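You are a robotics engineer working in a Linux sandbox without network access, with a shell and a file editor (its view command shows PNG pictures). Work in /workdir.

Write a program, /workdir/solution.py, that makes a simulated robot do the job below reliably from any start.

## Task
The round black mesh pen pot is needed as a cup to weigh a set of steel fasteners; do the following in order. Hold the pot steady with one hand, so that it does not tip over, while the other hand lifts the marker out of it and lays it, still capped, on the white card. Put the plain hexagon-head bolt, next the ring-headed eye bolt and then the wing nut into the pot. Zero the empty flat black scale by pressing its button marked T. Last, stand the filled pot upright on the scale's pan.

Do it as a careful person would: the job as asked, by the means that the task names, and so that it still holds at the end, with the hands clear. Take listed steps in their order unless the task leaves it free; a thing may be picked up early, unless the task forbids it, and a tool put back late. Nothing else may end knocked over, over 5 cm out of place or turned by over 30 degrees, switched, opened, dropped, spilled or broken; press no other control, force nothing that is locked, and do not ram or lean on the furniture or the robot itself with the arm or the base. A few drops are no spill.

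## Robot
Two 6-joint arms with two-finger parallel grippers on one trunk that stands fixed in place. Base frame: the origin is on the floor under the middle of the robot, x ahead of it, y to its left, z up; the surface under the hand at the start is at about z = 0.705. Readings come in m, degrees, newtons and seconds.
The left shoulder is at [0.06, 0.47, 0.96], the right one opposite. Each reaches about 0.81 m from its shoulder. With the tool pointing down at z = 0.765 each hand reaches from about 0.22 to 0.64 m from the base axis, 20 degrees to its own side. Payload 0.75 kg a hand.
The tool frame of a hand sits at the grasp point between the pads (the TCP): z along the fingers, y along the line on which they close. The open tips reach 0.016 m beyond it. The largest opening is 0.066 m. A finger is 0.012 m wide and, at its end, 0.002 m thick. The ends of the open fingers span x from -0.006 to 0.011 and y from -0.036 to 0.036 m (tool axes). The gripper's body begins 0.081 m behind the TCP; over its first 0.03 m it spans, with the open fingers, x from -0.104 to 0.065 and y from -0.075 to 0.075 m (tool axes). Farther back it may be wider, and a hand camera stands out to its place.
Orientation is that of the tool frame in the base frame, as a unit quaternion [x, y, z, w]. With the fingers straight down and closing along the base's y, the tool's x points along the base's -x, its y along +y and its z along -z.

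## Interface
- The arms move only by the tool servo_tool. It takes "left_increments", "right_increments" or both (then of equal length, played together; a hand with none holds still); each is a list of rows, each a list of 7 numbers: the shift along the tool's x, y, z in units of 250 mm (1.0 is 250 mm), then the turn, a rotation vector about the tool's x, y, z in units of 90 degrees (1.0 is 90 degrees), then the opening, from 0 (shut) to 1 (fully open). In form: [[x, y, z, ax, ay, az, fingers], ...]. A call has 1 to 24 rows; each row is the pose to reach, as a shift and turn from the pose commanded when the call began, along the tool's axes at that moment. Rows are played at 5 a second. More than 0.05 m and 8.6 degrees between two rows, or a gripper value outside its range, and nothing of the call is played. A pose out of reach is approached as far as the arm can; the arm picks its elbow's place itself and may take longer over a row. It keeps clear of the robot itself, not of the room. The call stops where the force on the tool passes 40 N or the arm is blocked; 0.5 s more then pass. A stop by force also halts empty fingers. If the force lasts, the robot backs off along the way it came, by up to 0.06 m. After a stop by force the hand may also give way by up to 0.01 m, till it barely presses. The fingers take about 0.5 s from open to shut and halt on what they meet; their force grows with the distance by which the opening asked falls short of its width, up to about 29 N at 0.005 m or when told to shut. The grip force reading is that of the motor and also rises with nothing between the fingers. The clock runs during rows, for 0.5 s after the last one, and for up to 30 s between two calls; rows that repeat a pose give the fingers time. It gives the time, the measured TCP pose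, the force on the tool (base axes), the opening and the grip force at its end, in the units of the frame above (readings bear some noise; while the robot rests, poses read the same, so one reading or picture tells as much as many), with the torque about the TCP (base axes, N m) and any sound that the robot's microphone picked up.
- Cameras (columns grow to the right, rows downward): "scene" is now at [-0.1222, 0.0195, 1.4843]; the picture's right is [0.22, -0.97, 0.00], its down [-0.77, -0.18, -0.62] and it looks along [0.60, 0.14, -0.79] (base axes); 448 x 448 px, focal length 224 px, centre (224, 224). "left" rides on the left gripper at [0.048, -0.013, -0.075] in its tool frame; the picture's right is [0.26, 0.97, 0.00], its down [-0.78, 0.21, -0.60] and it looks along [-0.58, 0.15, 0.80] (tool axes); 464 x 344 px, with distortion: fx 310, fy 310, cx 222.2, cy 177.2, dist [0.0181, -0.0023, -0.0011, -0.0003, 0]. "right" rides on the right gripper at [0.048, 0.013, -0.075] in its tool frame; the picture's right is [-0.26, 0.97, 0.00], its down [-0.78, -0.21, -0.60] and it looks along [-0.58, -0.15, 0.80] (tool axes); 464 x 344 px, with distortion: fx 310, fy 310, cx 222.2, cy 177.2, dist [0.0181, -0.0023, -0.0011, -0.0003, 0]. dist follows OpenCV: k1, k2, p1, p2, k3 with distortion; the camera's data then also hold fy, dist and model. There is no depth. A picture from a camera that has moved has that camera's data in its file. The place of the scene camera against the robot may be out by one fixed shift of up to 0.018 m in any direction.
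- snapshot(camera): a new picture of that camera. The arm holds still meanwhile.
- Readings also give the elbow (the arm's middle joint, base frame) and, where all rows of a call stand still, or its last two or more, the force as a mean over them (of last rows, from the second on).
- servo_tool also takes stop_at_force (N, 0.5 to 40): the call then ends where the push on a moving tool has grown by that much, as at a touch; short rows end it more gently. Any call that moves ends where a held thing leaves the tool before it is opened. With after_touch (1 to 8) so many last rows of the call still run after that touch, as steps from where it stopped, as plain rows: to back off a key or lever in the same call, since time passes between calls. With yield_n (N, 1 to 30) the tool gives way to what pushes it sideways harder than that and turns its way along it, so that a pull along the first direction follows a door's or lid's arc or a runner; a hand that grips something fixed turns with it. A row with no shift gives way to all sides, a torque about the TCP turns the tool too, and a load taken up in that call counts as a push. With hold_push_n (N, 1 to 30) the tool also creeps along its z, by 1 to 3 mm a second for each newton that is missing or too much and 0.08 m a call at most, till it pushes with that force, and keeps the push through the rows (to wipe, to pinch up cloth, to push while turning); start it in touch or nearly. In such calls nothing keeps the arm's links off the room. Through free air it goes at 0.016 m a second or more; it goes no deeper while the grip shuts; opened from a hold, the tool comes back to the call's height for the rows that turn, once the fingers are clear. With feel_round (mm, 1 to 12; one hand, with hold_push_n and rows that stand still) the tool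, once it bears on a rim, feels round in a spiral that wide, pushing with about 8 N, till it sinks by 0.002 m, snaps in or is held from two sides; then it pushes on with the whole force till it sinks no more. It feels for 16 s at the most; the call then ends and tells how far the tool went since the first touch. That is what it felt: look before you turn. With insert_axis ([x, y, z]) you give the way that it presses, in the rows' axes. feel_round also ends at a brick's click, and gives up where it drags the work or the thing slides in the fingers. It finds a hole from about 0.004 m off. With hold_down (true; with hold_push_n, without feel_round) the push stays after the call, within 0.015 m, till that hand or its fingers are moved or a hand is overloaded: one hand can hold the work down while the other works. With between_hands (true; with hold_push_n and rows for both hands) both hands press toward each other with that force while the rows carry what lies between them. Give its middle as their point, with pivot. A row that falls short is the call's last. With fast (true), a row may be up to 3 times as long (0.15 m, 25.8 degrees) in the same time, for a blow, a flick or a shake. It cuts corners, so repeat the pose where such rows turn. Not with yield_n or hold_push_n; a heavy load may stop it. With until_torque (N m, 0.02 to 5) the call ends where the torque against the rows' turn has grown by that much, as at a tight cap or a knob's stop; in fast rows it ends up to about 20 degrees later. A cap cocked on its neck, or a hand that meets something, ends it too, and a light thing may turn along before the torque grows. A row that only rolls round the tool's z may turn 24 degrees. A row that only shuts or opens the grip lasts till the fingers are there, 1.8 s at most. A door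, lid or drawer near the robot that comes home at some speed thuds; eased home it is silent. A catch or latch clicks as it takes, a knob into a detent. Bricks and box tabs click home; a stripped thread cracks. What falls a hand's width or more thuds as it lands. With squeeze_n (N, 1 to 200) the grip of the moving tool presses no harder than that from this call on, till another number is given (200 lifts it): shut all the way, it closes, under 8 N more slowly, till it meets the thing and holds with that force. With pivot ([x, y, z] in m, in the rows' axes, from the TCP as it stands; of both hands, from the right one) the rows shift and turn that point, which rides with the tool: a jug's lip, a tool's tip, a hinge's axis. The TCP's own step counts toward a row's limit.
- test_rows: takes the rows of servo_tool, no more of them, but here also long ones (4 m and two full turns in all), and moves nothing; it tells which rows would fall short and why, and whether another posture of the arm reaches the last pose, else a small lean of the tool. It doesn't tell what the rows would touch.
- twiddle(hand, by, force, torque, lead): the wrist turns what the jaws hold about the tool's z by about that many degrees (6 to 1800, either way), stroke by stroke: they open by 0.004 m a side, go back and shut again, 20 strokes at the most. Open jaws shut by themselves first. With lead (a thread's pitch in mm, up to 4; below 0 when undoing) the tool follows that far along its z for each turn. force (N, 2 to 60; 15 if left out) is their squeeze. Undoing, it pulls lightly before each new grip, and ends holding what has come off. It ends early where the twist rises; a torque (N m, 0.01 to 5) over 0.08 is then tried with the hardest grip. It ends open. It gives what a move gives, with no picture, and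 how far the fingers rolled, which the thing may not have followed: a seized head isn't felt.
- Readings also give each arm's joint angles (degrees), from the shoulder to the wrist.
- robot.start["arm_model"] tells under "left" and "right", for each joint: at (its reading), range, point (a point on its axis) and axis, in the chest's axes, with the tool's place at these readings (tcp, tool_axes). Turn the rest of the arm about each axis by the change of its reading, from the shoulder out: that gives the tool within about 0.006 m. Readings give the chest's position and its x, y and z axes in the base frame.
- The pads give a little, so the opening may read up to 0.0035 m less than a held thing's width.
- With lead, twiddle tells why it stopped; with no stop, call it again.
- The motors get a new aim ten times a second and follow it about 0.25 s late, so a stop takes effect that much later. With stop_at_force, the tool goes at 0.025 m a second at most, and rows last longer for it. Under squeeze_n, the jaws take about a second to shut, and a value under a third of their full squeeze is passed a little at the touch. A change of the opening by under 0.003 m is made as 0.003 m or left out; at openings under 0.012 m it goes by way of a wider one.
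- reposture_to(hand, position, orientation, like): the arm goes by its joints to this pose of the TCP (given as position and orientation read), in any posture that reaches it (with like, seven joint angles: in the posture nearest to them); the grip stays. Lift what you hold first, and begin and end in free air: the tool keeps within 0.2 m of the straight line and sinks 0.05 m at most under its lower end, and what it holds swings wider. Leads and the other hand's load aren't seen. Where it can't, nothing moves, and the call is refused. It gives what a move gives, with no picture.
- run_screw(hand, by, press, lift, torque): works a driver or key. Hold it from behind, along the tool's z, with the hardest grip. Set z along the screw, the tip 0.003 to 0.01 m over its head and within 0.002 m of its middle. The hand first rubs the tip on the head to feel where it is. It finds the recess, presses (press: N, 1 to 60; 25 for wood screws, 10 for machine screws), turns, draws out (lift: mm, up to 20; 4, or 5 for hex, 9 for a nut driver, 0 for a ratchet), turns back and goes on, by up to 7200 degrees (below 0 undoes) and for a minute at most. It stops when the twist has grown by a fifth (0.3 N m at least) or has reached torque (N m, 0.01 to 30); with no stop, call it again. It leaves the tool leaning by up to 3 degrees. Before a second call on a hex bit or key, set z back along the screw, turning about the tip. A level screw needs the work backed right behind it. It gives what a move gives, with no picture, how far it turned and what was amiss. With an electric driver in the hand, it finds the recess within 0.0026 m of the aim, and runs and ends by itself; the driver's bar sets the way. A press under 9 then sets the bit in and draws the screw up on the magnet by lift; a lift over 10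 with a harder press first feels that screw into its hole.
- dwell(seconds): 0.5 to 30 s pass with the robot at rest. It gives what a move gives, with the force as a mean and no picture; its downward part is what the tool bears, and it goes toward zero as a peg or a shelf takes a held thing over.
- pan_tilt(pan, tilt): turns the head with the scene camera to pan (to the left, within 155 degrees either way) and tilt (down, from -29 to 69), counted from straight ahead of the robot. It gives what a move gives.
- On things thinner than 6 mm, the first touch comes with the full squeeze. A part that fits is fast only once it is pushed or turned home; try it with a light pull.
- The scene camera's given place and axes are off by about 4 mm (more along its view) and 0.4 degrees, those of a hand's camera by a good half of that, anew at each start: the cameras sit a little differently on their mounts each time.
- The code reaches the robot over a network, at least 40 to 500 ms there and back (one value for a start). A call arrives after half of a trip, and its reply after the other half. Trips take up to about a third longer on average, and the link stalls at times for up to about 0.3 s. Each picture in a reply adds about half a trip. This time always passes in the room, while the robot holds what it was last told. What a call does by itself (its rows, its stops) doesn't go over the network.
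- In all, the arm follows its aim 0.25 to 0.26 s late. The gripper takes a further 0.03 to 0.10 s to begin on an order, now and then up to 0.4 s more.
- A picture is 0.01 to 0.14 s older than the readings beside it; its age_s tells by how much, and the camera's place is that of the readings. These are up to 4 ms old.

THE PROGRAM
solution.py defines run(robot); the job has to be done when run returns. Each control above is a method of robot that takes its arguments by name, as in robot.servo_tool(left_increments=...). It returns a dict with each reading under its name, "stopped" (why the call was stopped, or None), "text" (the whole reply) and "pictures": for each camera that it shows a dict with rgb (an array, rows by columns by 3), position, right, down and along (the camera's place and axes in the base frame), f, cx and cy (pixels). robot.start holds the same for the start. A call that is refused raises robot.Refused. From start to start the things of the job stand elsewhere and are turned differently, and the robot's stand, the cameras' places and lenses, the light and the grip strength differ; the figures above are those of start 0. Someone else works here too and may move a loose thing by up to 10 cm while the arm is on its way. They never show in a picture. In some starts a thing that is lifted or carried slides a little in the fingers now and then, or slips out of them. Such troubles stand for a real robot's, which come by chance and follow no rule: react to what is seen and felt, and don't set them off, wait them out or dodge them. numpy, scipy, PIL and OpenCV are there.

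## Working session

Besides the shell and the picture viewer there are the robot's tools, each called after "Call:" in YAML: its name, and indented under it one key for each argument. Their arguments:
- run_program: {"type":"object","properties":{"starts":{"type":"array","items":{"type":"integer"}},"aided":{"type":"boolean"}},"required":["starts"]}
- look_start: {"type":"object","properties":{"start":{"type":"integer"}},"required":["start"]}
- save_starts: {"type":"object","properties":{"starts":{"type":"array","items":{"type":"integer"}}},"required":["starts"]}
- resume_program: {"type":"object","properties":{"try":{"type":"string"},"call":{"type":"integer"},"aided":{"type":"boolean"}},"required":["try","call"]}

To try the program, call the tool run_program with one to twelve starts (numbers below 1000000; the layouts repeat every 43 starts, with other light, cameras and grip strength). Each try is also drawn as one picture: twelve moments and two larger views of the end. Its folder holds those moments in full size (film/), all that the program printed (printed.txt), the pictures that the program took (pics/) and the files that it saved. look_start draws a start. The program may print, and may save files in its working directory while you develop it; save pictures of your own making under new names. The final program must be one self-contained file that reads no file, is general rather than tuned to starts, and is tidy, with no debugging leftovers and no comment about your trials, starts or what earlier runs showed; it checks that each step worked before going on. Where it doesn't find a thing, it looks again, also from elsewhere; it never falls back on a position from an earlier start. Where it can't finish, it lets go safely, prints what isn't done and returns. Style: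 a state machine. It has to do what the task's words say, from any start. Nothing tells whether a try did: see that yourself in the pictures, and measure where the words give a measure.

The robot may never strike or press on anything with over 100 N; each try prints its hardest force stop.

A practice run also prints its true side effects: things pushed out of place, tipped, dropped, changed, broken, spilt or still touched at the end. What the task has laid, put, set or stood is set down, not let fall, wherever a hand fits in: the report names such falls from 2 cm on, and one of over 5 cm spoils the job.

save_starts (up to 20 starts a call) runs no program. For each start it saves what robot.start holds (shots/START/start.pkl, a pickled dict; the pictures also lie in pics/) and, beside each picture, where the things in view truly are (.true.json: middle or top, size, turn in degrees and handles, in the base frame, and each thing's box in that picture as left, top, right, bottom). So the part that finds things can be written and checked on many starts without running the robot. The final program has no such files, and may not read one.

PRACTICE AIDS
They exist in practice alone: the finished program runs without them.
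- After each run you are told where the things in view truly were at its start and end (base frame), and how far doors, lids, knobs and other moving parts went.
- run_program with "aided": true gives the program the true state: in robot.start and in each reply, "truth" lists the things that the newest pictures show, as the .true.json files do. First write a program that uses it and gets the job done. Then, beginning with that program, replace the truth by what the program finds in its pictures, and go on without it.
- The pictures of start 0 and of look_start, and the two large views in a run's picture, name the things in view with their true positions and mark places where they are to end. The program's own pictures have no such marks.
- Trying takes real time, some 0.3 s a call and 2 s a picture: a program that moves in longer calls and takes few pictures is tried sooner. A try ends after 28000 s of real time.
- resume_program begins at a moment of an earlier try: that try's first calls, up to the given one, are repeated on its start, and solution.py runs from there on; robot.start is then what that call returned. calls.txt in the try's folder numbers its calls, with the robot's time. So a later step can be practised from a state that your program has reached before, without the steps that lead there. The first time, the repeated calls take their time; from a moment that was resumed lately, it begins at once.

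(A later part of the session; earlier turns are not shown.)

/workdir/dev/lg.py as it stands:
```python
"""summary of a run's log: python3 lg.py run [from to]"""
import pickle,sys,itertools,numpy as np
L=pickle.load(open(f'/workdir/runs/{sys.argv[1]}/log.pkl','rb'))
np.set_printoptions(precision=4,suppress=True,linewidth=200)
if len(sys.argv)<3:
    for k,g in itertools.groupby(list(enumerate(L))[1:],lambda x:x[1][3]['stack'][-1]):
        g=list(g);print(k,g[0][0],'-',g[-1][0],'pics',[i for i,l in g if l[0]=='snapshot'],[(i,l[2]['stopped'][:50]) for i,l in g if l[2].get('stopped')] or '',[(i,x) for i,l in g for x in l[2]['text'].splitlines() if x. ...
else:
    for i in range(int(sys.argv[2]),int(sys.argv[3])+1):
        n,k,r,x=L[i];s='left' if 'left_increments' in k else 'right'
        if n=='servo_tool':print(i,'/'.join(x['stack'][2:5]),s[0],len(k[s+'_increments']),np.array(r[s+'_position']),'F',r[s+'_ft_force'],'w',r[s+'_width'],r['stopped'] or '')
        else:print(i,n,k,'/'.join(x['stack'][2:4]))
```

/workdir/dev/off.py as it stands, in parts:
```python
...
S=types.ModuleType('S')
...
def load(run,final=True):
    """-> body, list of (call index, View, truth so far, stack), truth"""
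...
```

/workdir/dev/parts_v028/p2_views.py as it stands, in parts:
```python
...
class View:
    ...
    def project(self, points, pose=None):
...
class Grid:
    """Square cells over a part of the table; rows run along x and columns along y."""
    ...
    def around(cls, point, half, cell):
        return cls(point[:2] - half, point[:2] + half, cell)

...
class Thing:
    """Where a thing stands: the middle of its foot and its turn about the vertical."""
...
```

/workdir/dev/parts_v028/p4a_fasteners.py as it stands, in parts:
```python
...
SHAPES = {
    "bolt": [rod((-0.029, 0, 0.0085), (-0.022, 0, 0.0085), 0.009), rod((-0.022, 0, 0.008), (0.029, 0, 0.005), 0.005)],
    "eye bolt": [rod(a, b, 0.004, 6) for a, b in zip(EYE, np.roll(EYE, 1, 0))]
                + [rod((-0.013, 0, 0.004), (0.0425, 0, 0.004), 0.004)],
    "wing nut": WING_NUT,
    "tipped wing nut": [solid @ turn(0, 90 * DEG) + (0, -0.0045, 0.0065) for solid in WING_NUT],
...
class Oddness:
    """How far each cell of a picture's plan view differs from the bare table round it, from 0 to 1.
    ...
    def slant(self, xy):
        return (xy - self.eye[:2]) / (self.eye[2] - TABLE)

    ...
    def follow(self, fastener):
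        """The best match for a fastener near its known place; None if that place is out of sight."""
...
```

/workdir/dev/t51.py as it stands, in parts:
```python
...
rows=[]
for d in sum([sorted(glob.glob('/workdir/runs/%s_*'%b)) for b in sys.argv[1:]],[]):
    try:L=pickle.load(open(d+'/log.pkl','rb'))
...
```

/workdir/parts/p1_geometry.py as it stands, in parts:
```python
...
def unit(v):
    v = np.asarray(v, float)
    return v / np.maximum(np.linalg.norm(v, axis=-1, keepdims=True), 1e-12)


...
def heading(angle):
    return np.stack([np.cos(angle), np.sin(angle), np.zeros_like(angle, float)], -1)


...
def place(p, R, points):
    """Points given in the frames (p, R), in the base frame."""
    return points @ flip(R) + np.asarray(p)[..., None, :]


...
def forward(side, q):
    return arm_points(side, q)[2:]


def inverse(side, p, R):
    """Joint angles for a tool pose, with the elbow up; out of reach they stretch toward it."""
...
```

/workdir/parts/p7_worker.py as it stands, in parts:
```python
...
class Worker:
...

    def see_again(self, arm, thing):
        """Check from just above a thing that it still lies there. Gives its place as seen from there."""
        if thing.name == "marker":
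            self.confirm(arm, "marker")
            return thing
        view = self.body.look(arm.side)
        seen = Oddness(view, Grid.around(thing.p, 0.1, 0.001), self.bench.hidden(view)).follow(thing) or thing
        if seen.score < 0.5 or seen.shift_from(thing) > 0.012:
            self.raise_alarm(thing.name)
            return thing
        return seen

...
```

Call:
run_program:
  starts: [2,25,8,29,10,5,34,24]
  aided: true

```text
start 2: the program ran to its end; ended at 416 s after 207 calls; force stops 0; side effects: none; picture: runs/029_start2/film.png
truly, at the start (base frame, m): pen pot middle [0.5, -0.1, 0.754], turned -90.0 degrees; test card middle [0.276, -0.151, 0.706], turned 128.0 degrees; bolt middle [0.354, -0.318, 0.714], turned -115.0 degrees; eye bolt middle [0.536, -0.202, 0.709], turned -21.0 degrees; wing nut middle [0.674, -0.153, 0.715], turned 83.0 degrees; parts scale tare button middle [0.384, 0.075, 0.724], slid to -0.0 (shut 0.0, open 0.002); parts scale pan top [0.488, 0.13, 0.723], turned -90.0 degrees; marker cap middle [0.469, -0.1, 0.816], turned -180.0 degrees; scanner power key middle [0.548, -0.361, 0.775], slid to -0.0 (shut 0.0, open 0.002); parts scale middle [0.47, 0.13, 0.714], turned -90.0 degrees; scanner scan key middle [0.588, -0.361, 0.775], slid to -0.0 (shut 0.0, open 0.002)
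truly, at the end (base frame, m): pen pot middle [0.5, -0.1, 0.754], turned -90.0 degrees; marker middle [0.489, -0.1, 0.768], turned -180.0 degrees; test card middle [0.276, -0.151, 0.706], turned 128.0 degrees; bolt middle [0.354, -0.318, 0.714], turned -115.0 degrees; eye bolt middle [0.536, -0.202, 0.709], turned -21.0 degrees; wing nut middle [0.618, -0.18, 0.715], turned 56.0 degrees; parts scale tare button middle [0.384, 0.075, 0.724], slid to -0.0 (shut 0.0, open 0.002); parts scale pan top [0.488, 0.13, 0.723], turned -90.0 degrees; marker cap middle [0.469, -0.1, 0.816], turned -180.0 degrees
truly, parts that move: parts scale tare button slides from 0 (shut) to 2 (open) mm: -0 at the start, -0 to -0 on the way, -0 at the end; scanner power key slides from 0 (shut) to 2 (open) mm: -0 at the start, -0 to -0 on the way, -0 at the end; scanner scan key slides from 0 (shut) to 2 (open) mm: -0 at the start, -0 to -0 on the way, -0 at the end; laptop space key slides from 0 (shut) to 2 (open) mm: -0 at the start, -0 to -0 on the way, -0 at the end; laptop lid turns from 0 (shut) to 110 (open) degrees: 110.2 at the start, 110.2 to 110.2 on the way, 110.2 at the end; laptop power key slides from 0 (shut) to 2 (open) mm: -0 at the start, -0 to -0 on the way, -0 at the end; laptop enter key slides from 0 (shut) to 2 (open) mm: -0 at the start, -0 to -0 on the way, -0 at the end; battery latch turns from 0 (shut) to 90 (open) degrees: 0 at the start, 0 to 0 on the way, 0 at the end
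wW c4 d0.687 a55 p-33 r18 s-20 q65 ok w2.0
wW c7 d0.702 a44 p-44 r6 s-30 q66 FAIL the wing nut is not seen in its place
wH c1 d0.611 a40 p-22 r0 s0 q61 ok w11.3
wW c2 d0.616 a44 p-22 r0 s-10 q60 ok w11.3
wW c3 d0.620 a36 p-33 r0 s-10 q56 ok w11.7
wH c1 d0.622 a29 p-22 r0 s0 q61 ok w11.7
calls 208 pics 34 cpu 50 moves 0

start 25: the program ran to its end; ended at 466 s after 207 calls; force stops 0; side effects: none; picture: runs/029_start25/film.png
truly, at the start (base frame, m): pen pot middle [0.45, 0.05, 0.754], turned -90.0 degrees; marker middle [0.439, 0.05, 0.768], turned -180.0 degrees; test card middle [0.223, 0.089, 0.706], turned -66.0 degrees; eye bolt middle [0.401, -0.064, 0.709], turned 128.0 degrees; wing nut middle [0.688, 0.188, 0.715], turned -41.0 degrees; parts scale pan top [0.438, 0.28, 0.723], turned -90.0 degrees; marker cap middle [0.419, 0.05, 0.816], turned -180.0 degrees; scanner power key middle [0.498, -0.211, 0.775], slid to -0.0 (shut 0.0, open 0.002); parts scale middle [0.42, 0.28, 0.714], turned -90.0 degrees; scanner scan key middle [0.538, -0.211, 0.775], slid to -0.0 (shut 0.0, open 0.002); battery latch middle [0.705, -0.206, 0.811], turned to 0.0 degrees (shut 0.0, open 90.0); red scanner panel middle [0.62, -0.251, 0.755], turned -90.0 degrees
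truly, at the end (base frame, m): pen pot middle [0.45, 0.05, 0.754], turned -90.0 degrees; test card middle [0.223, 0.089, 0.706], turned -66.0 degrees; eye bolt middle [0.401, -0.064, 0.709], turned 128.0 degrees; wing nut middle [0.717, 0.181, 0.715], turned -45.0 degrees; parts scale pan top [0.438, 0.28, 0.723], turned -90.0 degrees; parts scale middle [0.42, 0.28, 0.714], turned -90.0 degrees; scanner power key middle [0.498, -0.211, 0.775], slid to -0.0 (shut 0.0, open 0.002); lens shutter middle [0.607, -0.376, 0.742], slid to 0.0 (shut 0.0, open 0.034)
truly, parts that move: scanner power key slides from 0 (shut) to 2 (open) mm: -0 at the start, -0 to -0 on the way, -0 at the end; scanner scan key slides from 0 (shut) to 2 (open) mm: -0 at the start, -0 to -0 on the way, -0 at the end; battery latch turns from 0 (shut) to 90 (open) degrees: 0 at the start, 0 to 0 on the way, 0 at the end; parts scale tare button slides from 0 (shut) to 2 (open) mm: -0 at the start, -0 to -0 on the way, -0 at the end; laptop space key slides from 0 (shut) to 2 (open) mm: -0 at the start, -0 to -0 on the way, -0 at the end; laptop lid turns from 0 (shut) to 110 (open) degrees: 110.2 at the start, 110.2 to 110.2 on the way, 110.2 at the end; laptop escape key slides from 0 (shut) to 2 (open) mm: -0 at the start, -0 to -0 on the way, -0 at the end; turntable plate turns from 0 (shut) to 360 (open) degrees: 0 at the start, 0 to 0 on the way, 0 at the end
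wW c16 d0.688 a18 p22 r36 s-10 q67 ok w2.0
wW c21 d0.697 a14 p22 r36 s-20 q68 ok w2.2
wW c22 d0.701 a12 p33 r30 s-10 q66 ok w2.0
wW c25 d0.710 a6 p33 r30 s-20 q68 ok w2.0
 FAIL list index out of range
calls 208 pics 36 cpu 53 moves 0

start 8: the program ran to its end; ended at 441 s after 212 calls; force stops 0; side effects: none; picture: runs/029_start8/film.png
truly, at the start (base frame, m): pen pot middle [0.45, 0.05, 0.754], turned -90.0 degrees; marker middle [0.439, 0.05, 0.768], turned -180.0 degrees; test card middle [0.243, 0.065, 0.706], turned 103.0 degrees; bolt middle [0.336, 0.069, 0.714], turned -63.0 degrees; eye bolt middle [0.37, -0.173, 0.709], turned -70.0 degrees; parts scale pan top [0.438, 0.28, 0.723], turned -90.0 degrees; marker cap middle [0.419, 0.05, 0.816], turned -180.0 degrees; parts scale middle [0.42, 0.28, 0.714], turned -90.0 degrees; scanner power key middle [0.498, -0.211, 0.775], slid to -0.0 (shut 0.0, open 0.002); scanner scan key middle [0.538, -0.211, 0.775], slid to -0.0 (shut 0.0, open 0.002); laptop space key middle [0.698, 0.495, 0.738], slid to -0.0 (shut 0.0, open 0.002); laptop enter key middle [0.742, 0.36, 0.738], slid to -0.0 (shut 0.0, open 0.002); laptop middle [0.714, 0.468, 0.725], turned -87.0 degrees
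truly, at the end (base frame, m): pen pot middle [0.45, 0.05, 0.754], turned -90.0 degrees; test card middle [0.243, 0.065, 0.706], turned 103.0 degrees; bolt middle [0.336, 0.069, 0.714], turned -63.0 degrees; eye bolt middle [0.37, -0.173, 0.709], turned -70.0 degrees; wing nut middle [0.705, 0.173, 0.715], turned -51.0 degrees; parts scale pan top [0.438, 0.28, 0.723], turned -90.0 degrees; parts scale middle [0.42, 0.28, 0.714], turned -90.0 degrees; lens shutter middle [0.607, -0.376, 0.742], slid to 0.0 (shut 0.0, open 0.034)
truly, parts that move: scanner power key slides from 0 (shut) to 2 (open) mm: -0 at the start, -0 to -0 on the way, -0 at the end; scanner scan key slides from 0 (shut) to 2 (open) mm: -0 at the start, -0 to -0 on the way, -0 at the end; laptop space key slides from 0 (shut) to 2 (open) mm: -0 at the start, -0 to -0 on the way, -0 at the end; laptop enter key slides from 0 (shut) to 2 (open) mm: -0 at the start, -0 to -0 on the way, -0 at the end; parts scale tare button slides from 0 (shut) to 2 (open) mm: -0 at the start, -0 to -0 on the way, -0 at the end; battery latch turns from 0 (shut) to 90 (open) degrees: 0 at the start, 0 to 0 on the way, 0 at the end; laptop lid turns from 0 (shut) to 110 (open) degrees: 110.2 at the start, 110.2 to 110.2 on the way, 110.2 at the end; laptop power key slides from 0 (shut) to 2 (open) mm: -0 at the start, -0 to -0 on the way, -0 at the end
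wW c8 d0.690 a36 p-33 r12 s0 q68 ok w1.8
wW c11 d0.692 a32 p-33 r12 s0 q67 ok w1.8
wW c12 d0.701 a36 p-44 r6 s-10 q68 ok w1.8
wW c16 d0.709 a20 p-33 r30 s-45 q68 ok w1.8
wW c18 d0.710 a14 p33 r30 s-20 q67 ok w1.8
 FAIL list index out of range
calls 213 pics 31 cpu 41 moves 0

start 29: the program ran to its end; ended at 527 s after 212 calls; force stops 0; side effects: none; picture: runs/029_start29/film.png
truly, at the start (base frame, m): pen pot middle [0.5, 0.05, 0.754], turned -90.0 degrees; marker middle [0.489, 0.05, 0.768], turned -180.0 degrees; test card middle [0.299, -0.013, 0.706], turned -35.0 degrees; bolt middle [0.409, -0.201, 0.714], turned 1.0 degrees; eye bolt middle [0.433, -0.116, 0.709], turned -139.0 degrees; wing nut middle [0.674, 0.158, 0.715], turned 167.0 degrees; parts scale pan top [0.488, 0.28, 0.723], turned -90.0 degrees; marker cap middle [0.469, 0.05, 0.816], turned -180.0 degrees; parts scale middle [0.47, 0.28, 0.714], turned -90.0 degrees; scanner power key middle [0.548, -0.211, 0.775], slid to -0.0 (shut 0.0, open 0.002); scanner scan key middle [0.588, -0.211, 0.775], slid to -0.0 (shut 0.0, open 0.002)
truly, at the end (base frame, m): pen pot middle [0.5, 0.05, 0.754], turned -90.0 degrees; marker middle [0.489, 0.05, 0.768], turned -180.0 degrees; test card middle [0.299, -0.013, 0.706], turned -35.0 degrees; bolt middle [0.409, -0.201, 0.714], turned 1.0 degrees; eye bolt middle [0.433, -0.116, 0.709], turned -139.0 degrees; wing nut middle [0.699, 0.15, 0.715], turned 180.0 degrees; parts scale pan top [0.488, 0.28, 0.723], turned -90.0 degrees; parts scale middle [0.47, 0.28, 0.714], turned -90.0 degrees
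truly, parts that move: scanner power key slides from 0 (shut) to 2 (open) mm: -0 at the start, -0 to -0 on the way, -0 at the end; scanner scan key slides from 0 (shut) to 2 (open) mm: -0 at the start, -0 to -0 on the way, -0 at the end; parts scale tare button slides from 0 (shut) to 2 (open) mm: -0 at the start, -0 to -0 on the way, -0 at the end; laptop space key slides from 0 (shut) to 2 (open) mm: -0 at the start, -0 to -0 on the way, -0 at the end; laptop lid turns from 0 (shut) to 110 (open) degrees: 110.2 at the start, 110.2 to 110.2 on the way, 110.2 at the end; laptop enter key slides from 0 (shut) to 2 (open) mm: -0 at the start, -0 to -0 on the way, -0 at the end; laptop power key slides from 0 (shut) to 2 (open) mm: -0 at the start, -0 to -0 on the way, -0 at the end
wW c5 d0.692 a13 p33 r6 s-10 q68 ok w1.9
wW c9 d0.699 a5 p33 r12 s20 q68 ok w1.9
wW c10 d0.705 a9 p44 r12 s20 q67 ok w1.9
wW c11 d0.709 a21 p-44 r0 s-10 q68 ok w1.9
wW c19 d0.714 a5 p33 r30 s30 q68 ok w1.9
 FAIL list index out of range
calls 213 pics 31 cpu 37 moves 0

start 10: the program ran to its end; ended at 389 s after 202 calls; force stops 1, the hardest at 40 N; side effects: none; picture: runs/029_start10/film.png
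truly, at the start (base frame, m): pen pot middle [0.495, 0.071, 0.754], turned -45.0 degrees; marker middle [0.487, 0.063, 0.768], turned -135.0 degrees; test card middle [0.337, -0.016, 0.706], turned -133.0 degrees; bolt middle [0.376, -0.139, 0.714], turned 137.0 degrees; eye bolt middle [0.561, -0.158, 0.709], turned -67.0 degrees; wing nut middle [0.668, 0.157, 0.715], turned 78.0 degrees; parts scale tare button middle [0.289, 0.112, 0.724], slid to -0.0 (shut 0.0, open 0.002); parts scale pan top [0.324, 0.225, 0.723], turned -45.0 degrees; marker cap middle [0.473, 0.049, 0.816], turned -135.0 degrees; parts scale middle [0.311, 0.212, 0.714], turned -45.0 degrees; scanner power key middle [0.713, -0.08, 0.775], slid to -0.0 (shut 0.0, open 0.002)
truly, at the end (base frame, m): pen pot middle [0.495, 0.071, 0.754], turned -45.0 degrees; test card middle [0.337, -0.016, 0.706], turned -133.0 degrees; bolt middle [0.376, -0.139, 0.714], turned 137.0 degrees; eye bolt middle [0.561, -0.158, 0.709], turned -67.0 degrees; wing nut middle [0.714, 0.145, 0.715], turned 116.0 degrees; parts scale pan top [0.324, 0.225, 0.723], turned -45.0 degrees; laptop space key middle [0.355, 0.561, 0.738], slid to -0.0 (shut 0.0, open 0.002); laptop middle [0.386, 0.553, 0.725], turned -42.0 degrees; laptop enter key middle [0.483, 0.496, 0.738], slid to -0.0 (shut 0.0, open 0.002); laptop lid middle [0.533, 0.671, 0.872], turned to 110.2 degrees (shut 0.0, open 110.0); parts scale middle [0.311, 0.212, 0.714], turned -45.0 degrees
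truly, parts that move: parts scale tare button slides from 0 (shut) to 2 (open) mm: -0 at the start, -0 to -0 on the way, -0 at the end; scanner power key slides from 0 (shut) to 2 (open) mm: -0 at the start, -0 to -0 on the way, -0 at the end; laptop space key slides from 0 (shut) to 2 (open) mm: -0 at the start, -0 to -0 on the way, -0 at the end; laptop enter key slides from 0 (shut) to 2 (open) mm: -0 at the start, -0 to -0 on the way, -0 at the end; laptop lid turns from 0 (shut) to 110 (open) degrees: 110.2 at the start, 110.2 to 110.2 on the way, 110.2 at the end; battery latch turns from 0 (shut) to 90 (open) degrees: 0 at the start, 0 to 0 on the way, 0 at the end; scanner scan key slides from 0 (shut) to 2 (open) mm: -0 at the start, -0 to -0 on the way, -0 at the end; laptop power key slides from 0 (shut) to 2 (open) mm: -0 at the start, -0 to -0 on the way, -0 at the end
wW c5 d0.680 a73 p22 r24 s20 q66 FAIL the left arm has stopped: stopped in row 3 (left hand): the force on the tool pa
wW c5 d0.680 a71 p33 r24 s20 q65 ok w1.7
wW c4 d0.692 a41 p33 r18 s10 q66 ok w1.7
wW c4 d0.700 a34 p33 r24 s0 q66 ok w1.7
wW c6 d0.712 a28 p33 r30 s-10 q68 ok w1.7
 FAIL list index out of range
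calls 203 pics 30 cpu 37 moves 0

start 5: the program ran to its end; ended at 462 s after 200 calls; force stops 0; side effects: none; picture: runs/029_start5/film.png
truly, at the start (base frame, m): pen pot middle [0.45, -0.05, 0.754], turned -90.0 degrees; marker middle [0.439, -0.05, 0.768], turned -180.0 degrees; test card middle [0.258, 0.015, 0.706], turned -90.0 degrees; bolt middle [0.272, -0.291, 0.714], turned -174.0 degrees; eye bolt middle [0.428, -0.15, 0.709], turned 19.0 degrees; wing nut middle [0.619, -0.105, 0.715], turned -55.0 degrees; parts scale tare button middle [0.334, 0.125, 0.724], slid to -0.0 (shut 0.0, open 0.002); parts scale pan top [0.438, 0.18, 0.723], turned -90.0 degrees; marker cap middle [0.419, -0.05, 0.816], turned -180.0 degrees; scanner power key middle [0.498, -0.311, 0.775], slid to -0.0 (shut 0.0, open 0.002); parts scale middle [0.42, 0.18, 0.714], turned -90.0 degrees; scanner scan key middle [0.538, -0.311, 0.775], slid to -0.0 (shut 0.0, open 0.002)
truly, at the end (base frame, m): pen pot middle [0.45, -0.05, 0.754], turned -90.0 degrees; test card middle [0.258, 0.015, 0.706], turned -90.0 degrees; bolt middle [0.272, -0.291, 0.714], turned -174.0 degrees; eye bolt middle [0.428, -0.15, 0.709], turned 19.0 degrees; parts scale tare button middle [0.334, 0.125, 0.724], slid to -0.0 (shut 0.0, open 0.002); parts scale pan top [0.438, 0.18, 0.723], turned -90.0 degrees; lens shutter middle [0.607, -0.476, 0.742], slid to 0.0 (shut 0.0, open 0.034); parts scale middle [0.42, 0.18, 0.714], turned -90.0 degrees; red scanner panel middle [0.62, -0.351, 0.755], turned -90.0 degrees
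truly, parts that move: parts scale tare button slides from 0 (shut) to 2 (open) mm: -0 at the start, -0 to -0 on the way, -0 at the end; scanner power key slides from 0 (shut) to 2 (open) mm: -0 at the start, -0 to -0 on the way, -0 at the end; scanner scan key slides from 0 (shut) to 2 (open) mm: -0 at the start, -0 to -0 on the way, -0 at the end; laptop space key slides from 0 (shut) to 2 (open) mm: -0 at the start, -0 to -0 on the way, -0 at the end; battery latch turns from 0 (shut) to 90 (open) degrees: 0 at the start, 0 to 0 on the way, 0 at the end; laptop lid turns from 0 (shut) to 110 (open) degrees: 110.2 at the start, 110.2 to 110.2 on the way, 110.2 at the end; laptop power key slides from 0 (shut) to 2 (open) mm: -0 at the start, -0 to -0 on the way, -0 at the end; laptop enter key slides from 0 (shut) to 2 (open) mm: -0 at the start, -0 to -0 on the way, -0 at the end
wW c4 d0.663 a89 p11 r30 s10 q64 ok w1.9
wW c4 d0.675 a73 p33 r24 s20 q65 ok w1.9
wH c4 d0.689 a56 p33 r12 s30 q67 ok w13.4
wW c4 d0.693 a53 p33 r24 s10 q66 ok w1.9
wW c7 d0.709 a35 p-44 r6 s30 q67 ok w1.9
 FAIL list index out of range
calls 201 pics 32 cpu 44 moves 0

start 34: the program ran to its end; ended at 518 s after 232 calls; force stops 0; side effects: none; picture: runs/029_start34/film.png
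truly, at the start (base frame, m): pen pot middle [0.4, 0.0, 0.754], turned -90.0 degrees; marker middle [0.389, 0.0, 0.768], turned -180.0 degrees; test card middle [0.249, 0.018, 0.706], turned 74.0 degrees; bolt middle [0.343, -0.145, 0.714], turned 49.0 degrees; eye bolt middle [0.449, -0.115, 0.709], turned -154.0 degrees; wing nut middle [0.62, 0.089, 0.715], turned 165.0 degrees; parts scale pan top [0.388, 0.23, 0.723], turned -90.0 degrees; marker cap middle [0.369, 0.0, 0.816], turned -180.0 degrees; scanner scan key middle [0.488, -0.261, 0.775], slid to -0.0 (shut 0.0, open 0.002); parts scale middle [0.37, 0.23, 0.714], turned -90.0 degrees; battery latch middle [0.655, -0.256, 0.811], turned to 0.0 degrees (shut 0.0, open 90.0); red scanner panel middle [0.57, -0.301, 0.755], turned -90.0 degrees; battery pack middle [0.675, -0.256, 0.789], turned -90.0 degrees
truly, at the end (base frame, m): pen pot middle [0.4, 0.0, 0.754], turned -90.0 degrees; test card middle [0.249, 0.018, 0.706], turned 74.0 degrees; bolt middle [0.343, -0.145, 0.714], turned 49.0 degrees; eye bolt middle [0.449, -0.115, 0.709], turned -154.0 degrees; wing nut middle [0.639, 0.079, 0.715], turned 161.0 degrees; parts scale pan top [0.388, 0.23, 0.723], turned -90.0 degrees; scanner power key middle [0.448, -0.261, 0.775], slid to -0.0 (shut 0.0, open 0.002); scanner scan key middle [0.488, -0.261, 0.775], slid to -0.0 (shut 0.0, open 0.002); parts scale middle [0.37, 0.23, 0.714], turned -90.0 degrees; lens shutter middle [0.557, -0.426, 0.742], slid to 0.0 (shut 0.0, open 0.034); red scanner panel middle [0.57, -0.301, 0.755], turned -90.0 degrees
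truly, parts that move: scanner scan key slides from 0 (shut) to 2 (open) mm: -0 at the start, -0 to -0 on the way, -0 at the end; battery latch turns from 0 (shut) to 90 (open) degrees: 0 at the start, 0 to 0 on the way, 0 at the end; laptop space key slides from 0 (shut) to 2 (open) mm: -0 at the start, -0 to -0 on the way, -0 at the end; parts scale tare button slides from 0 (shut) to 2 (open) mm: -0 at the start, -0 to -0 on the way, -0 at the end; laptop enter key slides from 0 (shut) to 2 (open) mm: -0 at the start, -0 to -0 on the way, -0 at the end; laptop lid turns from 0 (shut) to 110 (open) degrees: 110.2 at the start, 110.2 to 110.2 on the way, 110.2 at the end; scanner power key slides from 0 (shut) to 2 (open) mm: -0 at the start, -0 to -0 on the way, -0 at the end; laptop power key slides from 0 (shut) to 2 (open) mm: -0 at the start, -0 to -0 on the way, -0 at the end
wW c3 d0.671 a20 p33 r6 s-10 q64 ok w1.8
wW c5 d0.676 a6 p22 r24 s-30 q65 ok w1.8
wH c5 d0.684 a4 p33 r6 s30 q68 ok w13.5
wW c5 d0.687 a4 p33 r24 s-20 q64 ok w1.8
wW c6 d0.687 a6 p44 r6 s10 q65 ok w1.8
wH c6 d0.690 a16 p44 r6 s-0 q67 ok w11.4
calls 233 pics 32 cpu 40 moves 0

start 24: the program ran to its end; ended at 325 s after 142 calls; force stops 0; side effects: none; picture: runs/029_start24/film.png
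truly, at the start (base frame, m): pen pot middle [0.5, -0.1, 0.754], turned -90.0 degrees; test card middle [0.26, 0.009, 0.706], turned -114.0 degrees; eye bolt middle [0.39, -0.368, 0.709], turned -154.0 degrees; wing nut middle [0.655, -0.178, 0.715], turned 109.0 degrees; parts scale tare button middle [0.384, 0.075, 0.724], slid to -0.0 (shut 0.0, open 0.002); parts scale pan top [0.488, 0.13, 0.723], turned -90.0 degrees; marker cap middle [0.469, -0.1, 0.816], turned -180.0 degrees; parts scale middle [0.47, 0.13, 0.714], turned -90.0 degrees; scanner power key middle [0.548, -0.361, 0.775], slid to -0.0 (shut 0.0, open 0.002); scanner scan key middle [0.588, -0.361, 0.775], slid to -0.0 (shut 0.0, open 0.002)
truly, at the end (base frame, m): pen pot middle [0.5, -0.1, 0.754], turned -90.0 degrees; marker middle [0.489, -0.1, 0.768], turned -180.0 degrees; test card middle [0.26, 0.009, 0.706], turned -114.0 degrees; bolt middle [0.29, -0.181, 0.714], turned 112.0 degrees; eye bolt middle [0.39, -0.368, 0.709], turned -154.0 degrees; parts scale tare button middle [0.384, 0.075, 0.724], slid to -0.0 (shut 0.0, open 0.002); parts scale pan top [0.488, 0.13, 0.723], turned -90.0 degrees; scanner power key middle [0.548, -0.361, 0.775], slid to -0.0 (shut 0.0, open 0.002); scanner scan key middle [0.588, -0.361, 0.775], slid to -0.0 (shut 0.0, open 0.002); marker cap middle [0.469, -0.1, 0.816], turned -180.0 degrees
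truly, parts that move: parts scale tare button slides from 0 (shut) to 2 (open) mm: -0 at the start, -0 to -0 on the way, -0 at the end; scanner power key slides from 0 (shut) to 2 (open) mm: -0 at the start, -0 to -0 on the way, -0 at the end; scanner scan key slides from 0 (shut) to 2 (open) mm: -0 at the start, -0 to -0 on the way, -0 at the end; laptop space key slides from 0 (shut) to 2 (open) mm: -0 at the start, -0 to -0 on the way, -0 at the end; laptop enter key slides from 0 (shut) to 2 (open) mm: -0 at the start, -0 to -0 on the way, -0 at the end; laptop lid turns from 0 (shut) to 110 (open) degrees: 110.2 at the start, 110.2 to 110.2 on the way, 110.2 at the end; laptop power key slides from 0 (shut) to 2 (open) mm: -0 at the start, -0 to -0 on the way, -0 at the end; battery latch turns from 0 (shut) to 90 (open) degrees: 0 at the start, 0 to 0 on the way, 0 at the end
wW c4 d0.664 a82 p-11 r24 s-10 q67 ok w1.8
wW c4 d0.678 a62 p-33 r24 s-20 q63 ok w1.8
wW c5 d0.702 a42 p-33 r24 s-10 q67 FAIL the right hand did not get hold of the wing nut
 FAIL list index out of range
calls 143 pics 31 cpu 42 moves 0
```

```bash
cd /workdir/dev; python3 lg.py 029_start10 | head -5; python3 - <<'E'
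from off import *
for run in('029_start10','029_start24'):
    L=pickle.load(open(f'/workdir/runs/{run}/log.pkl','rb'))
    print(run,[(i,l[2]['stopped'][:70]) for i,l in enumerate(L) if l[2].get('stopped')],[i for i,l in enumerate(L) if l[3] and 'grip' in l[3]['stack']],len(L))
E
python3 t51.py 029 | grep -v "w \[1\.[789]"
```

```text
_wing 1 - 202 pics [4, 6, 8, 11, 13, 15, 17, 20, 23, 26, 29, 31, 34, 36, 38, 42, 45, 53, 57, 86, 89, 92, 124, 126, 130, 160, 162, 166, 199, 201] [(50, 'stopped in row 3 (left hand): the force on the too')] 
029_start10 [(50, 'stopped in row 3 (left hand): the force on the tool passed its limit a')] [68, 103, 139, 178] 203
029_start24 [] [52, 98, 135, 136] 143
37
/029_start34 121 l d 0.690 pitch 33 roll  6 skew  38 | end along  -1.4 side  -0.8 low [-1.9  1.6]  q2 68.5/69.0 moved [ 0.3 -0.7] w [13.5, 13.5] 
/029_start25  81 l d 0.691 pitch 22 roll 36 skew  -6 | end along -11.4 side   4.6 low [-0.5  7.2]  q2 67.4/67.2 moved [-0.1 -1.1] w [2.0, 2.0] 
s/029_start5 120 r d 0.693 pitch 33 roll 12 skew  28 | end along   4.8 side  -3.8 low [1.3 5.8]  q2 68.9/68.8 moved [0.7 0.8] w [13.4, 13.4] 
s/029_start2  57 r d 0.697 pitch 33 roll 18 skew -28 | end along -17.2 side   8.7 low [2.2 6.4]  q2 65.6/65.6 moved [0.2 0.1] w [2.0, 2.0] 
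/029_start34 216 l d 0.697 pitch 44 roll  6 skew   1 | end along  -5.1 side   2.4 low [-1.2  2.1]  q2 66.8/67.3 moved [-0.  -0.5] w [11.4, 11.4] 
/029_start25 118 l d 0.698 pitch 22 roll 36 skew -17 | end along -10.1 side   2.3 low [-1.   5.9]  q2 67.9/67.7 moved [0.2 0.3] w [5.3, 2.2] 
/029_start25 152 l d 0.702 pitch 34 roll 30 skew  -4 | end along  -9.6 side   4.5 low [-0.7  5.5]  q2 66.5/66.4 moved [ 0.6 -0.4] w [2.0, 2.0] 
s/029_start8 159 l d 0.705 pitch 34 roll 30 skew -49 | end along  -1.6 side  -2.5 low [-1.4  5.1]  q2 67.7/67.9 moved [0.1 1.1] w [6.0, 1.8, 1.8] 
/029_start24 135 r d 0.707 pitch 32 roll 24 skew -18 | end along -19.7 side  10.7 low [1.4 6.3]  q2 66.5/66.3 moved [-0.3 -0.5] w [0.0, 10.0] MISS
/029_start25 185 l d 0.709 pitch 34 roll 30 skew -11 | end along  -8.8 side   2.6 low [-1.1  5.4]  q2 67.5/67.4 moved [-0.  -0.6] w [2.0, 2.0, 2.0] 
```

```bash
cd /workdir/dev; cat > t53.py <<'E'
from off import *
L=pickle.load(open(f'/workdir/runs/{sys.argv[1]}/log.pkl','rb'));s=sys.argv[2]
for i in range(int(sys.argv[3]),int(sys.argv[4])+1):
    n,a,r,x=L[i]
    q=S.inverse(s,np.array(r[s+'_position']),S.Rotation.from_quat(r[s+'_orientation']).as_matrix())+x['errors'][s][0][:6];p,R=S.forward(s,q)
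    t=x['things'].get(sys.argv[5])
    print(i,'/'.join(x['stack'][2:4]),np.round((p+R@S.FINGER_END)*1e3,1),'F',r[s+'_ft_force'],'w',r[s+'_width'],np.degrees(q[1:3]).round(1),'est',t and (np.round(t[0][:2]*1e3),round(np.degrees(t[1]))),[(t['centre'],t['yaw'],t.get('tilt')) for t in r.get('truth',[]) if t['name'] in sys.argv[5:]],(r['stopped'] or '')[:20])
E
python3 t53.py 029_start24 right 124 137 "wing nut"; python3 t53.py 029_start2 right 46 58 "wing nut"; python3 t53.py 029_start10 left 43 51 "wing nut"
```

```text
124 approach/pick [ 689.1 -171.5  741.3] F [-20.8, -10.5, 5.6] w 0.0256 [62.4 54.8] est (array([ 691., -162.]), 68) [([0.688, -0.157, 0.715], 69.0, 0)] 
125 approach/pick [ 690.6 -172.1  742.9] F [1.2, 1.7, -2.6] w 0.0256 [62.5 54.5] est (array([ 691., -162.]), 68) [([0.688, -0.157, 0.715], 69.0, 0)] 
46 approach/pick [ 674.3 -166.5  743.5] F [-22.9, -8.6, 6.0] w 0.0261 [61.2 55.6] est (array([ 671., -157.]), 82) [([0.674, -0.153, 0.715], 83.0, 0)] 
43 route/go [672.3 173.2 794.3] F [-26.8, 13.3, 3.2] w 0.026 [56.2 53.8] est (array([666., 162.]), 80) [([0.668, 0.157, 0.715], 78.0, 0)] 
44 approach/pick [671.7 172.8 744.4] F [-25.6, 13.1, 5.2] w 0.026 [62.  51.8] est (array([666., 162.]), 80) [([0.668, 0.157, 0.715], 78.0, 0)] Traceback (most recent call last):
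  File "/workdir/dev/t53.py", line 5, in <module>
    q=S.inverse(s,np.array(r[s+'_position']),S.Rotation.from_quat(r[s+'_orientation']).as_matrix())+x['errors'][s][0][:6];p,R=S.forward(s,q)
                           ~^^^^^^^^^^^^^^^
KeyError: 'right_position'
Traceback (most recent call last):
  File "/workdir/dev/t53.py", line 5, in <module>
    q=S.inverse(s,np.array(r[s+'_position']),S.Rotation.from_quat(r[s+'_orientation']).as_matrix())+x['errors'][s][0][:6];p,R=S.forward(s,q)
                           ~^^^^^^^^^^^^^^^
KeyError: 'right_position'
Traceback (most recent call last):
  File "/workdir/dev/t53.py", line 5, in <module>
    q=S.inverse(s,np.array(r[s+'_position']),S.Rotation.from_quat(r[s+'_orientation']).as_matrix())+x['errors'][s][0][:6];p,R=S.forward(s,q)
                           ~^^^^^^^^^^^^^^^
KeyError: 'left_position'
```

```bash
cd /workdir/dev; sed -i "s/^    n,a,r,x=L\[i\]/    n,a,r,x=L[i]\n    if s+'_position' not in r:print(i,n);continue/" t53.py; python3 t53.py 029_start24 right 126 137 "wing nut"; python3 t53.py 029_start2 right 47 58 "wing nut"; python3 t53.py 029_start10 left 45 51 "wing nut"
```

```text
126 snapshot
127 lower/pick [ 690.9 -177.6  720.6] F [-20.6, -9.8, 7.8] w 0.0256 [65.  53.7] est (array([ 691., -162.]), 68) [([0.688, -0.157, 0.715], 69.0, 0)] 
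128 lower/pick [ 692.4 -178.5  715.7] F [-14.6, -5.5, 6.7] w 0.0256 [65.7 53.6] est (array([ 691., -162.]), 68) [([0.688, -0.157, 0.715], 69.0, 0)] 
129 lower/pick [ 694.4 -178.2  715.4] F [-3.3, -1.1, 8.0] w 0.0256 [65.9 53.6] est (array([ 691., -162.]), 68) [([0.688, -0.157, 0.715], 69.0, 0)] 
130 pick/_wing [ 695.5 -177.7  715.4] F [-26.1, -11.9, 10.1] w 0.0256 [66.4 52.4] est (array([ 691., -162.]), 68) [([0.689, -0.158, 0.715], 71.0, 0)] 
131 pick/_wing [ 696.  -178.   714.9] F [6.1, 4.6, 2.7] w 0.0093 [66.4 52.6] est (array([ 691., -162.]), 68) [([0.695, -0.159, 0.715], 81.0, 0)] 
132 lower/pick [ 694.1 -180.   712.3] F [25.4, 11.5, -5.8] w 0.0089 [66.2 53.5] est (array([ 691., -162.]), 68) [([0.695, -0.158, 0.715], 78.0, 1)] 
133 lower/pick [ 693.7 -179.9  712.1] F [13.0, 5.5, 3.4] w 0.0085 [66.2 53.5] est (array([ 691., -162.]), 68) [([0.694, -0.158, 0.715], 77.0, 1)] 
134 pick/_wing [ 692.8 -180.4  712.1] F [-12.2, -6.0, 1.8] w 0.0092 [66.3 52.9] est (array([ 691., -162.]), 68) [([0.694, -0.158, 0.715], 76.0, 0)] 
135 grip/pick [ 691.8 -180.2  711.6] F [-3.9, -1.6, 0.7] w 0.0 [66.2 52.9] est (array([ 691., -162.]), 68) [([0.715, -0.156, 0.715], -33.0, 0)] 
136 grip/pick [ 692.5 -180.7  712.3] F [-0.8, 0.5, -0.7] w 0.01 [66.2 53. ] est (array([ 691., -162.]), 68) [([0.715, -0.156, 0.715], -33.0, 0)] 
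137 rise/recover [ 689.1 -172.2  774.4] F [25.9, 12.2, -10.1] w 0.01 [58.7 55.4] est (array([ 691., -162.]), 68) [([0.715, -0.156, 0.715], -33.0, 0)] 
47 snapshot
48 lower/pick [ 673.1 -171.5  718.2] F [-14.8, -5.8, 7.1] w 0.0261 [63.8 55.5] est (array([ 671., -157.]), 82) [([0.674, -0.153, 0.715], 83.0, 0)] 
49 lower/pick [ 675.1 -171.6  720.3] F [-23.8, -9.6, 6.9] w 0.0261 [63.8 55.2] est (array([ 671., -157.]), 82) [([0.674, -0.153, 0.715], 83.0, 0)] 
50 lower/pick [ 675.1 -172.   716.4] F [-10.1, -3.1, 6.0] w 0.0261 [64.3 54.9] est (array([ 671., -157.]), 82) [([0.674, -0.153, 0.715], 83.0, 0)] 
51 lower/pick [ 675.3 -172.1  715.1] F [-16.5, -6.0, 9.4] w 0.0261 [64.4 55. ] est (array([ 671., -157.]), 82) [([0.674, -0.153, 0.715], 83.0, 0)] 
52 lower/pick [ 676.2 -172.   714.9] F [-23.6, -9.3, 13.3] w 0.0261 [64.6 54.8] est (array([ 671., -157.]), 82) [([0.674, -0.153, 0.715], 83.0, 0)] 
53 pick/_wing [ 677.1 -171.6  715.1] F [-25.2, -10.4, 11.5] w 0.0261 [64.7 54.5] est (array([ 671., -157.]), 82) [([0.674, -0.153, 0.715], 83.0, 0)] 
54 pick/_wing [ 676.7 -172.2  712.7] F [-21.9, -9.4, 8.6] w 0.0101 [65.2 53.8] est (array([ 671., -157.]), 82) [([0.678, -0.153, 0.715], 87.0, 0)] 
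55 lower/pick [ 678.4 -172.1  712.9] F [-4.0, -1.5, 7.5] w 0.0101 [65.2 54.1] est (array([ 671., -157.]), 82) [([0.679, -0.153, 0.715], 90.0, 0)] 
56 pick/_wing [ 679.6 -171.3  712.7] F [-25.1, -10.3, 9.9] w 0.0101 [65.6 53.2] est (array([ 671., -157.]), 82) [([0.68, -0.152, 0.715], 90.0, 0)] 
57 grip/pick [ 680.1 -171.3  712.7] F [-8.1, -3.5, 6.4] w 0.002 [65.8 52.8] est (array([ 671., -157.]), 82) [([0.687, -0.155, 0.716], 62.0, 18)] 
58 rise/pick [ 673.  -169.2  777.7] F [24.8, 10.2, -9.4] w 0.002 [57.  56.8] est None [([0.68, -0.153, 0.781], 63.0, 18)] 
45 snapshot
46 lower/pick [672.8 169.9 721.3] F [-19.2, 10.0, 6.9] w 0.026 [65.4 49.7] est (array([666., 162.]), 80) [([0.668, 0.157, 0.715], 78.0, 0)] 
47 lower/pick [675.2 168.3 721.9] F [20.7, -8.6, -3.9] w 0.026 [65.4 50. ] est (array([666., 162.]), 80) [([0.668, 0.157, 0.715], 78.0, 0)] 
48 lower/pick [669.2 170.4 713.8] F [22.1, -10.8, -6.2] w 0.026 [65.4 51.3] est (array([666., 162.]), 80) [([0.668, 0.157, 0.715], 78.0, 0)] 
49 lower/pick [669.9 171.1 712.7] F [-29.6, 12.5, 15.1] w 0.0266 [65.6 51.3] est (array([666., 162.]), 80) [([0.668, 0.157, 0.715], 78.0, 0)] 
50 lower/pick [672.8 169.9 713.1] F [1.1, -1.9, 0.5] w 0.026 [66.2 49.9] est (array([666., 162.]), 80) [([0.668, 0.157, 0.715], 78.0, 0)] stopped in row 3 (le
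51 rise/recover [671.3 170.7 785.9] F [26.8, -12.7, -8.1] w 0.026 [57.5 52.7] est (array([666., 162.]), 80) [([0.668, 0.157, 0.715], 78.0, 0)] 
```

```bash
cd /workdir/dev; cat > t54.py <<'E'
"""see_again results against truth for the wing nut"""
from off import *
tiles=[]
for d in sum([sorted(glob.glob('/workdir/runs/%s_*'%b)) for b in sys.argv[1:]],[]):
    run=d.split('/')[-1];b,V,T=load(run,False);L=pickle.load(open(d+'/log.pkl','rb'))
    for v in V:
        if 'see_again' not in v.stack or L[v.i][3]['step']!=['wing nut'] or 'wing nut' not in v.T:continue
        for c,cam in b.cameras.items():cam.errors,cam.calibrated=L[v.i][3]['errors'][c]
        p,yaw,sc=L[v.i][3]['things']['wing nut'];th=S.Thing('wing nut',p,yaw);tt=v.T['wing nut']
        o=S.Oddness(v,S.Grid.around(p,.1,.001),np.zeros(v.rgb.shape[:2]));seen=o.follow(th)
        if not seen:print(run,v.i,'hidden');continue
        sl=o.slant(p[:2]);u=S.unit(sl);w=np.array([-u[1],u[0]]);e0=(p[:2]-tt['centre'][:2])*1e3;e1=(seen.p[:2]-tt['centre'][:2])*1e3
        print(run,v.i,'slant %.2f'%np.linalg.norm(sl),'ang %3.0f'%np.degrees(np.arccos(abs(u@S.heading(yaw)[:2]))),'first (away,side) %5.1f %5.1f'%(e0@u,e0@w),' again %5.1f %5.1f'%(e1@u,e1@w),'score %.2f'%seen.score)
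        if np.linalg.norm(e1-e0)>4.5:
            im=np.ascontiguousarray(v.rgb[...,::-1]);c=v.project(seen.p+(0,0,.008))
            c=(c[0] if isinstance(c,tuple) else c).ravel()[:2];im=cv2.resize(cv2.getRectSubPix(im,(140,140),tuple(map(float,c))),None,fx=2,fy=2,interpolation=cv2.INTER_CUBIC)
            for sol in S.SHAPES['wing nut']:
                px=v.project(S.place(seen.p,seen.axes,sol));px=px[0] if isinstance(px,tuple) else px
                cv2.polylines(im,[cv2.convexHull(np.int32((px[:,:2]-c+69.5)*2))],True,(0,0,255))
            cv2.putText(im,'%s %d'%(run[4:],v.i),(3,14),0,.5,(0,255,255));tiles.append(im)
tiles=tiles[:15];tiles+=[tiles[0]*0]*(-len(tiles)%5);cv2.imwrite('s.png',np.vstack([np.hstack(tiles[i:i+5]) for i in range(0,len(tiles),5)]))
E
grep -n "def project" -A12 ../parts/p2_views.py; python3 t54.py 029
```

```text
52:    def project(self, points, pose=None):
53-        p, R = pose or self.pose()
54-        local = (points - p) @ R
55-        depth = np.maximum(local[..., 2], 1e-4)
56-        x, y = local[..., 0] / depth, local[..., 1] / depth
57-        k1, k2, p1, p2 = self.dist[:4]
58-        r2 = np.minimum(x * x + y * y, 3.0)
59-        gain = 1 + k1 * r2 + k2 * r2 * r2
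60-        return self.centre + self.focal * np.stack([x * gain + 2 * p1 * x * y + p2 * (r2 + 2 * x * x),
61-                                                    y * gain + 2 * p2 * x * y + p1 * (r2 + 2 * y * y)], -1)
62-
63-    def pixel_size(self, point):
64-        p, R = self.pose()
029_start10 45 slant 0.17 ang  72 first (away,side)  -1.3   5.2  again  -1.4   4.2 score 0.85
029_start10 57 slant 1.21 ang  34 first (away,side)  -4.5  -0.0  again  -4.9   1.3 score 0.85
029_start10 92 slant 1.14 ang  23 first (away,side)  -4.2   1.4  again  -4.2   2.8 score 0.86
029_start10 130 slant 1.20 ang  17 first (away,side)  -6.3   3.7  again  -6.3   3.7 score 0.86
029_start10 166 slant 1.34 ang  10 first (away,side)  -5.6   2.9  again  -4.2   2.9 score 0.83
029_start2 47 slant 1.13 ang  33 first (away,side)  -5.0  -0.4  again  -7.4  -5.2 score 0.72
029_start2 86 slant 1.42 ang  36 first (away,side)  84.3 -28.7  again  52.7 -22.0 score 0.15
029_start2 96 slant 0.71 ang  11 first (away,side)  -5.0   0.3  again  -0.2   2.2 score 0.66
029_start2 121 slant 0.83 ang  19 first (away,side)  -2.0   1.0  again  -1.2   1.6 score 0.68
029_start2 152 slant 1.09 ang  18 first (away,side)  -1.4   1.4  again   2.8  -0.0 score 0.64
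029_start2 182 slant 0.71 ang  11 first (away,side)  -2.8   1.4  again  -2.8   1.4 score 0.71
029_start24 42 hidden
029_start24 87 slant 1.14 ang  35 first (away,side)  -1.2  -3.4  again  -1.8  -7.6 score 0.78
029_start24 126 slant 1.17 ang  26 first (away,side)  -1.1  -5.7  again  -5.1 -11.6 score 0.76
029_start25 73 slant 1.18 ang  21 first (away,side)  -0.2   3.2  again  -1.1   2.8 score 0.70
029_start25 106 slant 1.16 ang  11 first (away,side)   0.5  -0.9  again  -0.0   2.2 score 0.60
029_start25 140 slant 1.32 ang  10 first (away,side)   0.0   2.2  again  -1.7   3.6 score 0.80
029_start25 175 slant 1.29 ang   3 first (away,side)   0.9   2.7  again  -1.8   3.6 score 0.80
029_start29 48 slant 1.06 ang   2 first (away,side)   3.3  -1.4  again   2.6  -2.5 score 0.81
029_start29 80 slant 0.98 ang  19 first (away,side)   3.1  -0.3  again   1.4  -1.7 score 0.75
029_start29 114 slant 1.28 ang  22 first (away,side)   2.8  -2.2  again   0.8  -3.1 score 0.78
029_start29 149 slant 1.33 ang   1 first (away,side)   3.2  -1.6  again   1.3  -2.9 score 0.85
029_start29 180 slant 1.04 ang  19 first (away,side)   3.1  -1.8  again  -0.9  -2.1 score 0.72
029_start34 47 slant 1.12 ang   2 first (away,side)  -4.2   5.2  again  -7.1   4.6 score 0.78
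029_start34 81 slant 1.03 ang   3 first (away,side)  -5.3   5.0  again  -7.0   3.9 score 0.82
029_start34 114 slant 0.18 ang  40 first (away,side)  -4.0  -4.3  again  -3.6  -2.3 score 0.60
029_start34 144 slant 1.28 ang   1 first (away,side)  -5.4   1.5  again  -8.7   3.2 score 0.85
029_start34 179 slant 1.44 ang  18 first (away,side)  -6.6   2.9  again  -7.3   6.8 score 0.73
029_start34 208 slant 1.34 ang  11 first (away,side)  -4.9   6.4  again  -5.7   5.3 score 0.73
029_start5 47 hidden
029_start5 77 slant 1.05 ang  22 first (away,side)   0.3  -4.1  again   1.2  -3.8 score 0.73
029_start5 112 slant 0.97 ang  28 first (away,side)  -1.5  -5.9  again   2.6  -5.2 score 0.72
029_start5 140 slant 1.05 ang  13 first (away,side)  -0.4  -5.1  again   0.6  -5.0 score 0.70
029_start5 174 slant 1.38 ang  20 first (away,side)  -3.5  -4.1  again   0.7  -4.4 score 0.77
029_start8 50 slant 1.05 ang   3 first (away,side)   6.1  -0.6  again   1.7  -1.5 score 0.77
029_start8 86 slant 1.07 ang   3 first (away,side)   5.3   1.0  again   3.9  -0.7 score 0.79
029_start8 119 slant 1.37 ang   3 first (away,side)   3.8  -1.6  again   4.1   0.4 score 0.75
029_start8 148 slant 1.34 ang  20 first (away,side)   3.7   3.9  again   2.3   2.1 score 0.82
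029_start8 182 slant 1.34 ang   2 first (away,side)   4.2   4.4  again   2.0   4.0 score 0.83
```

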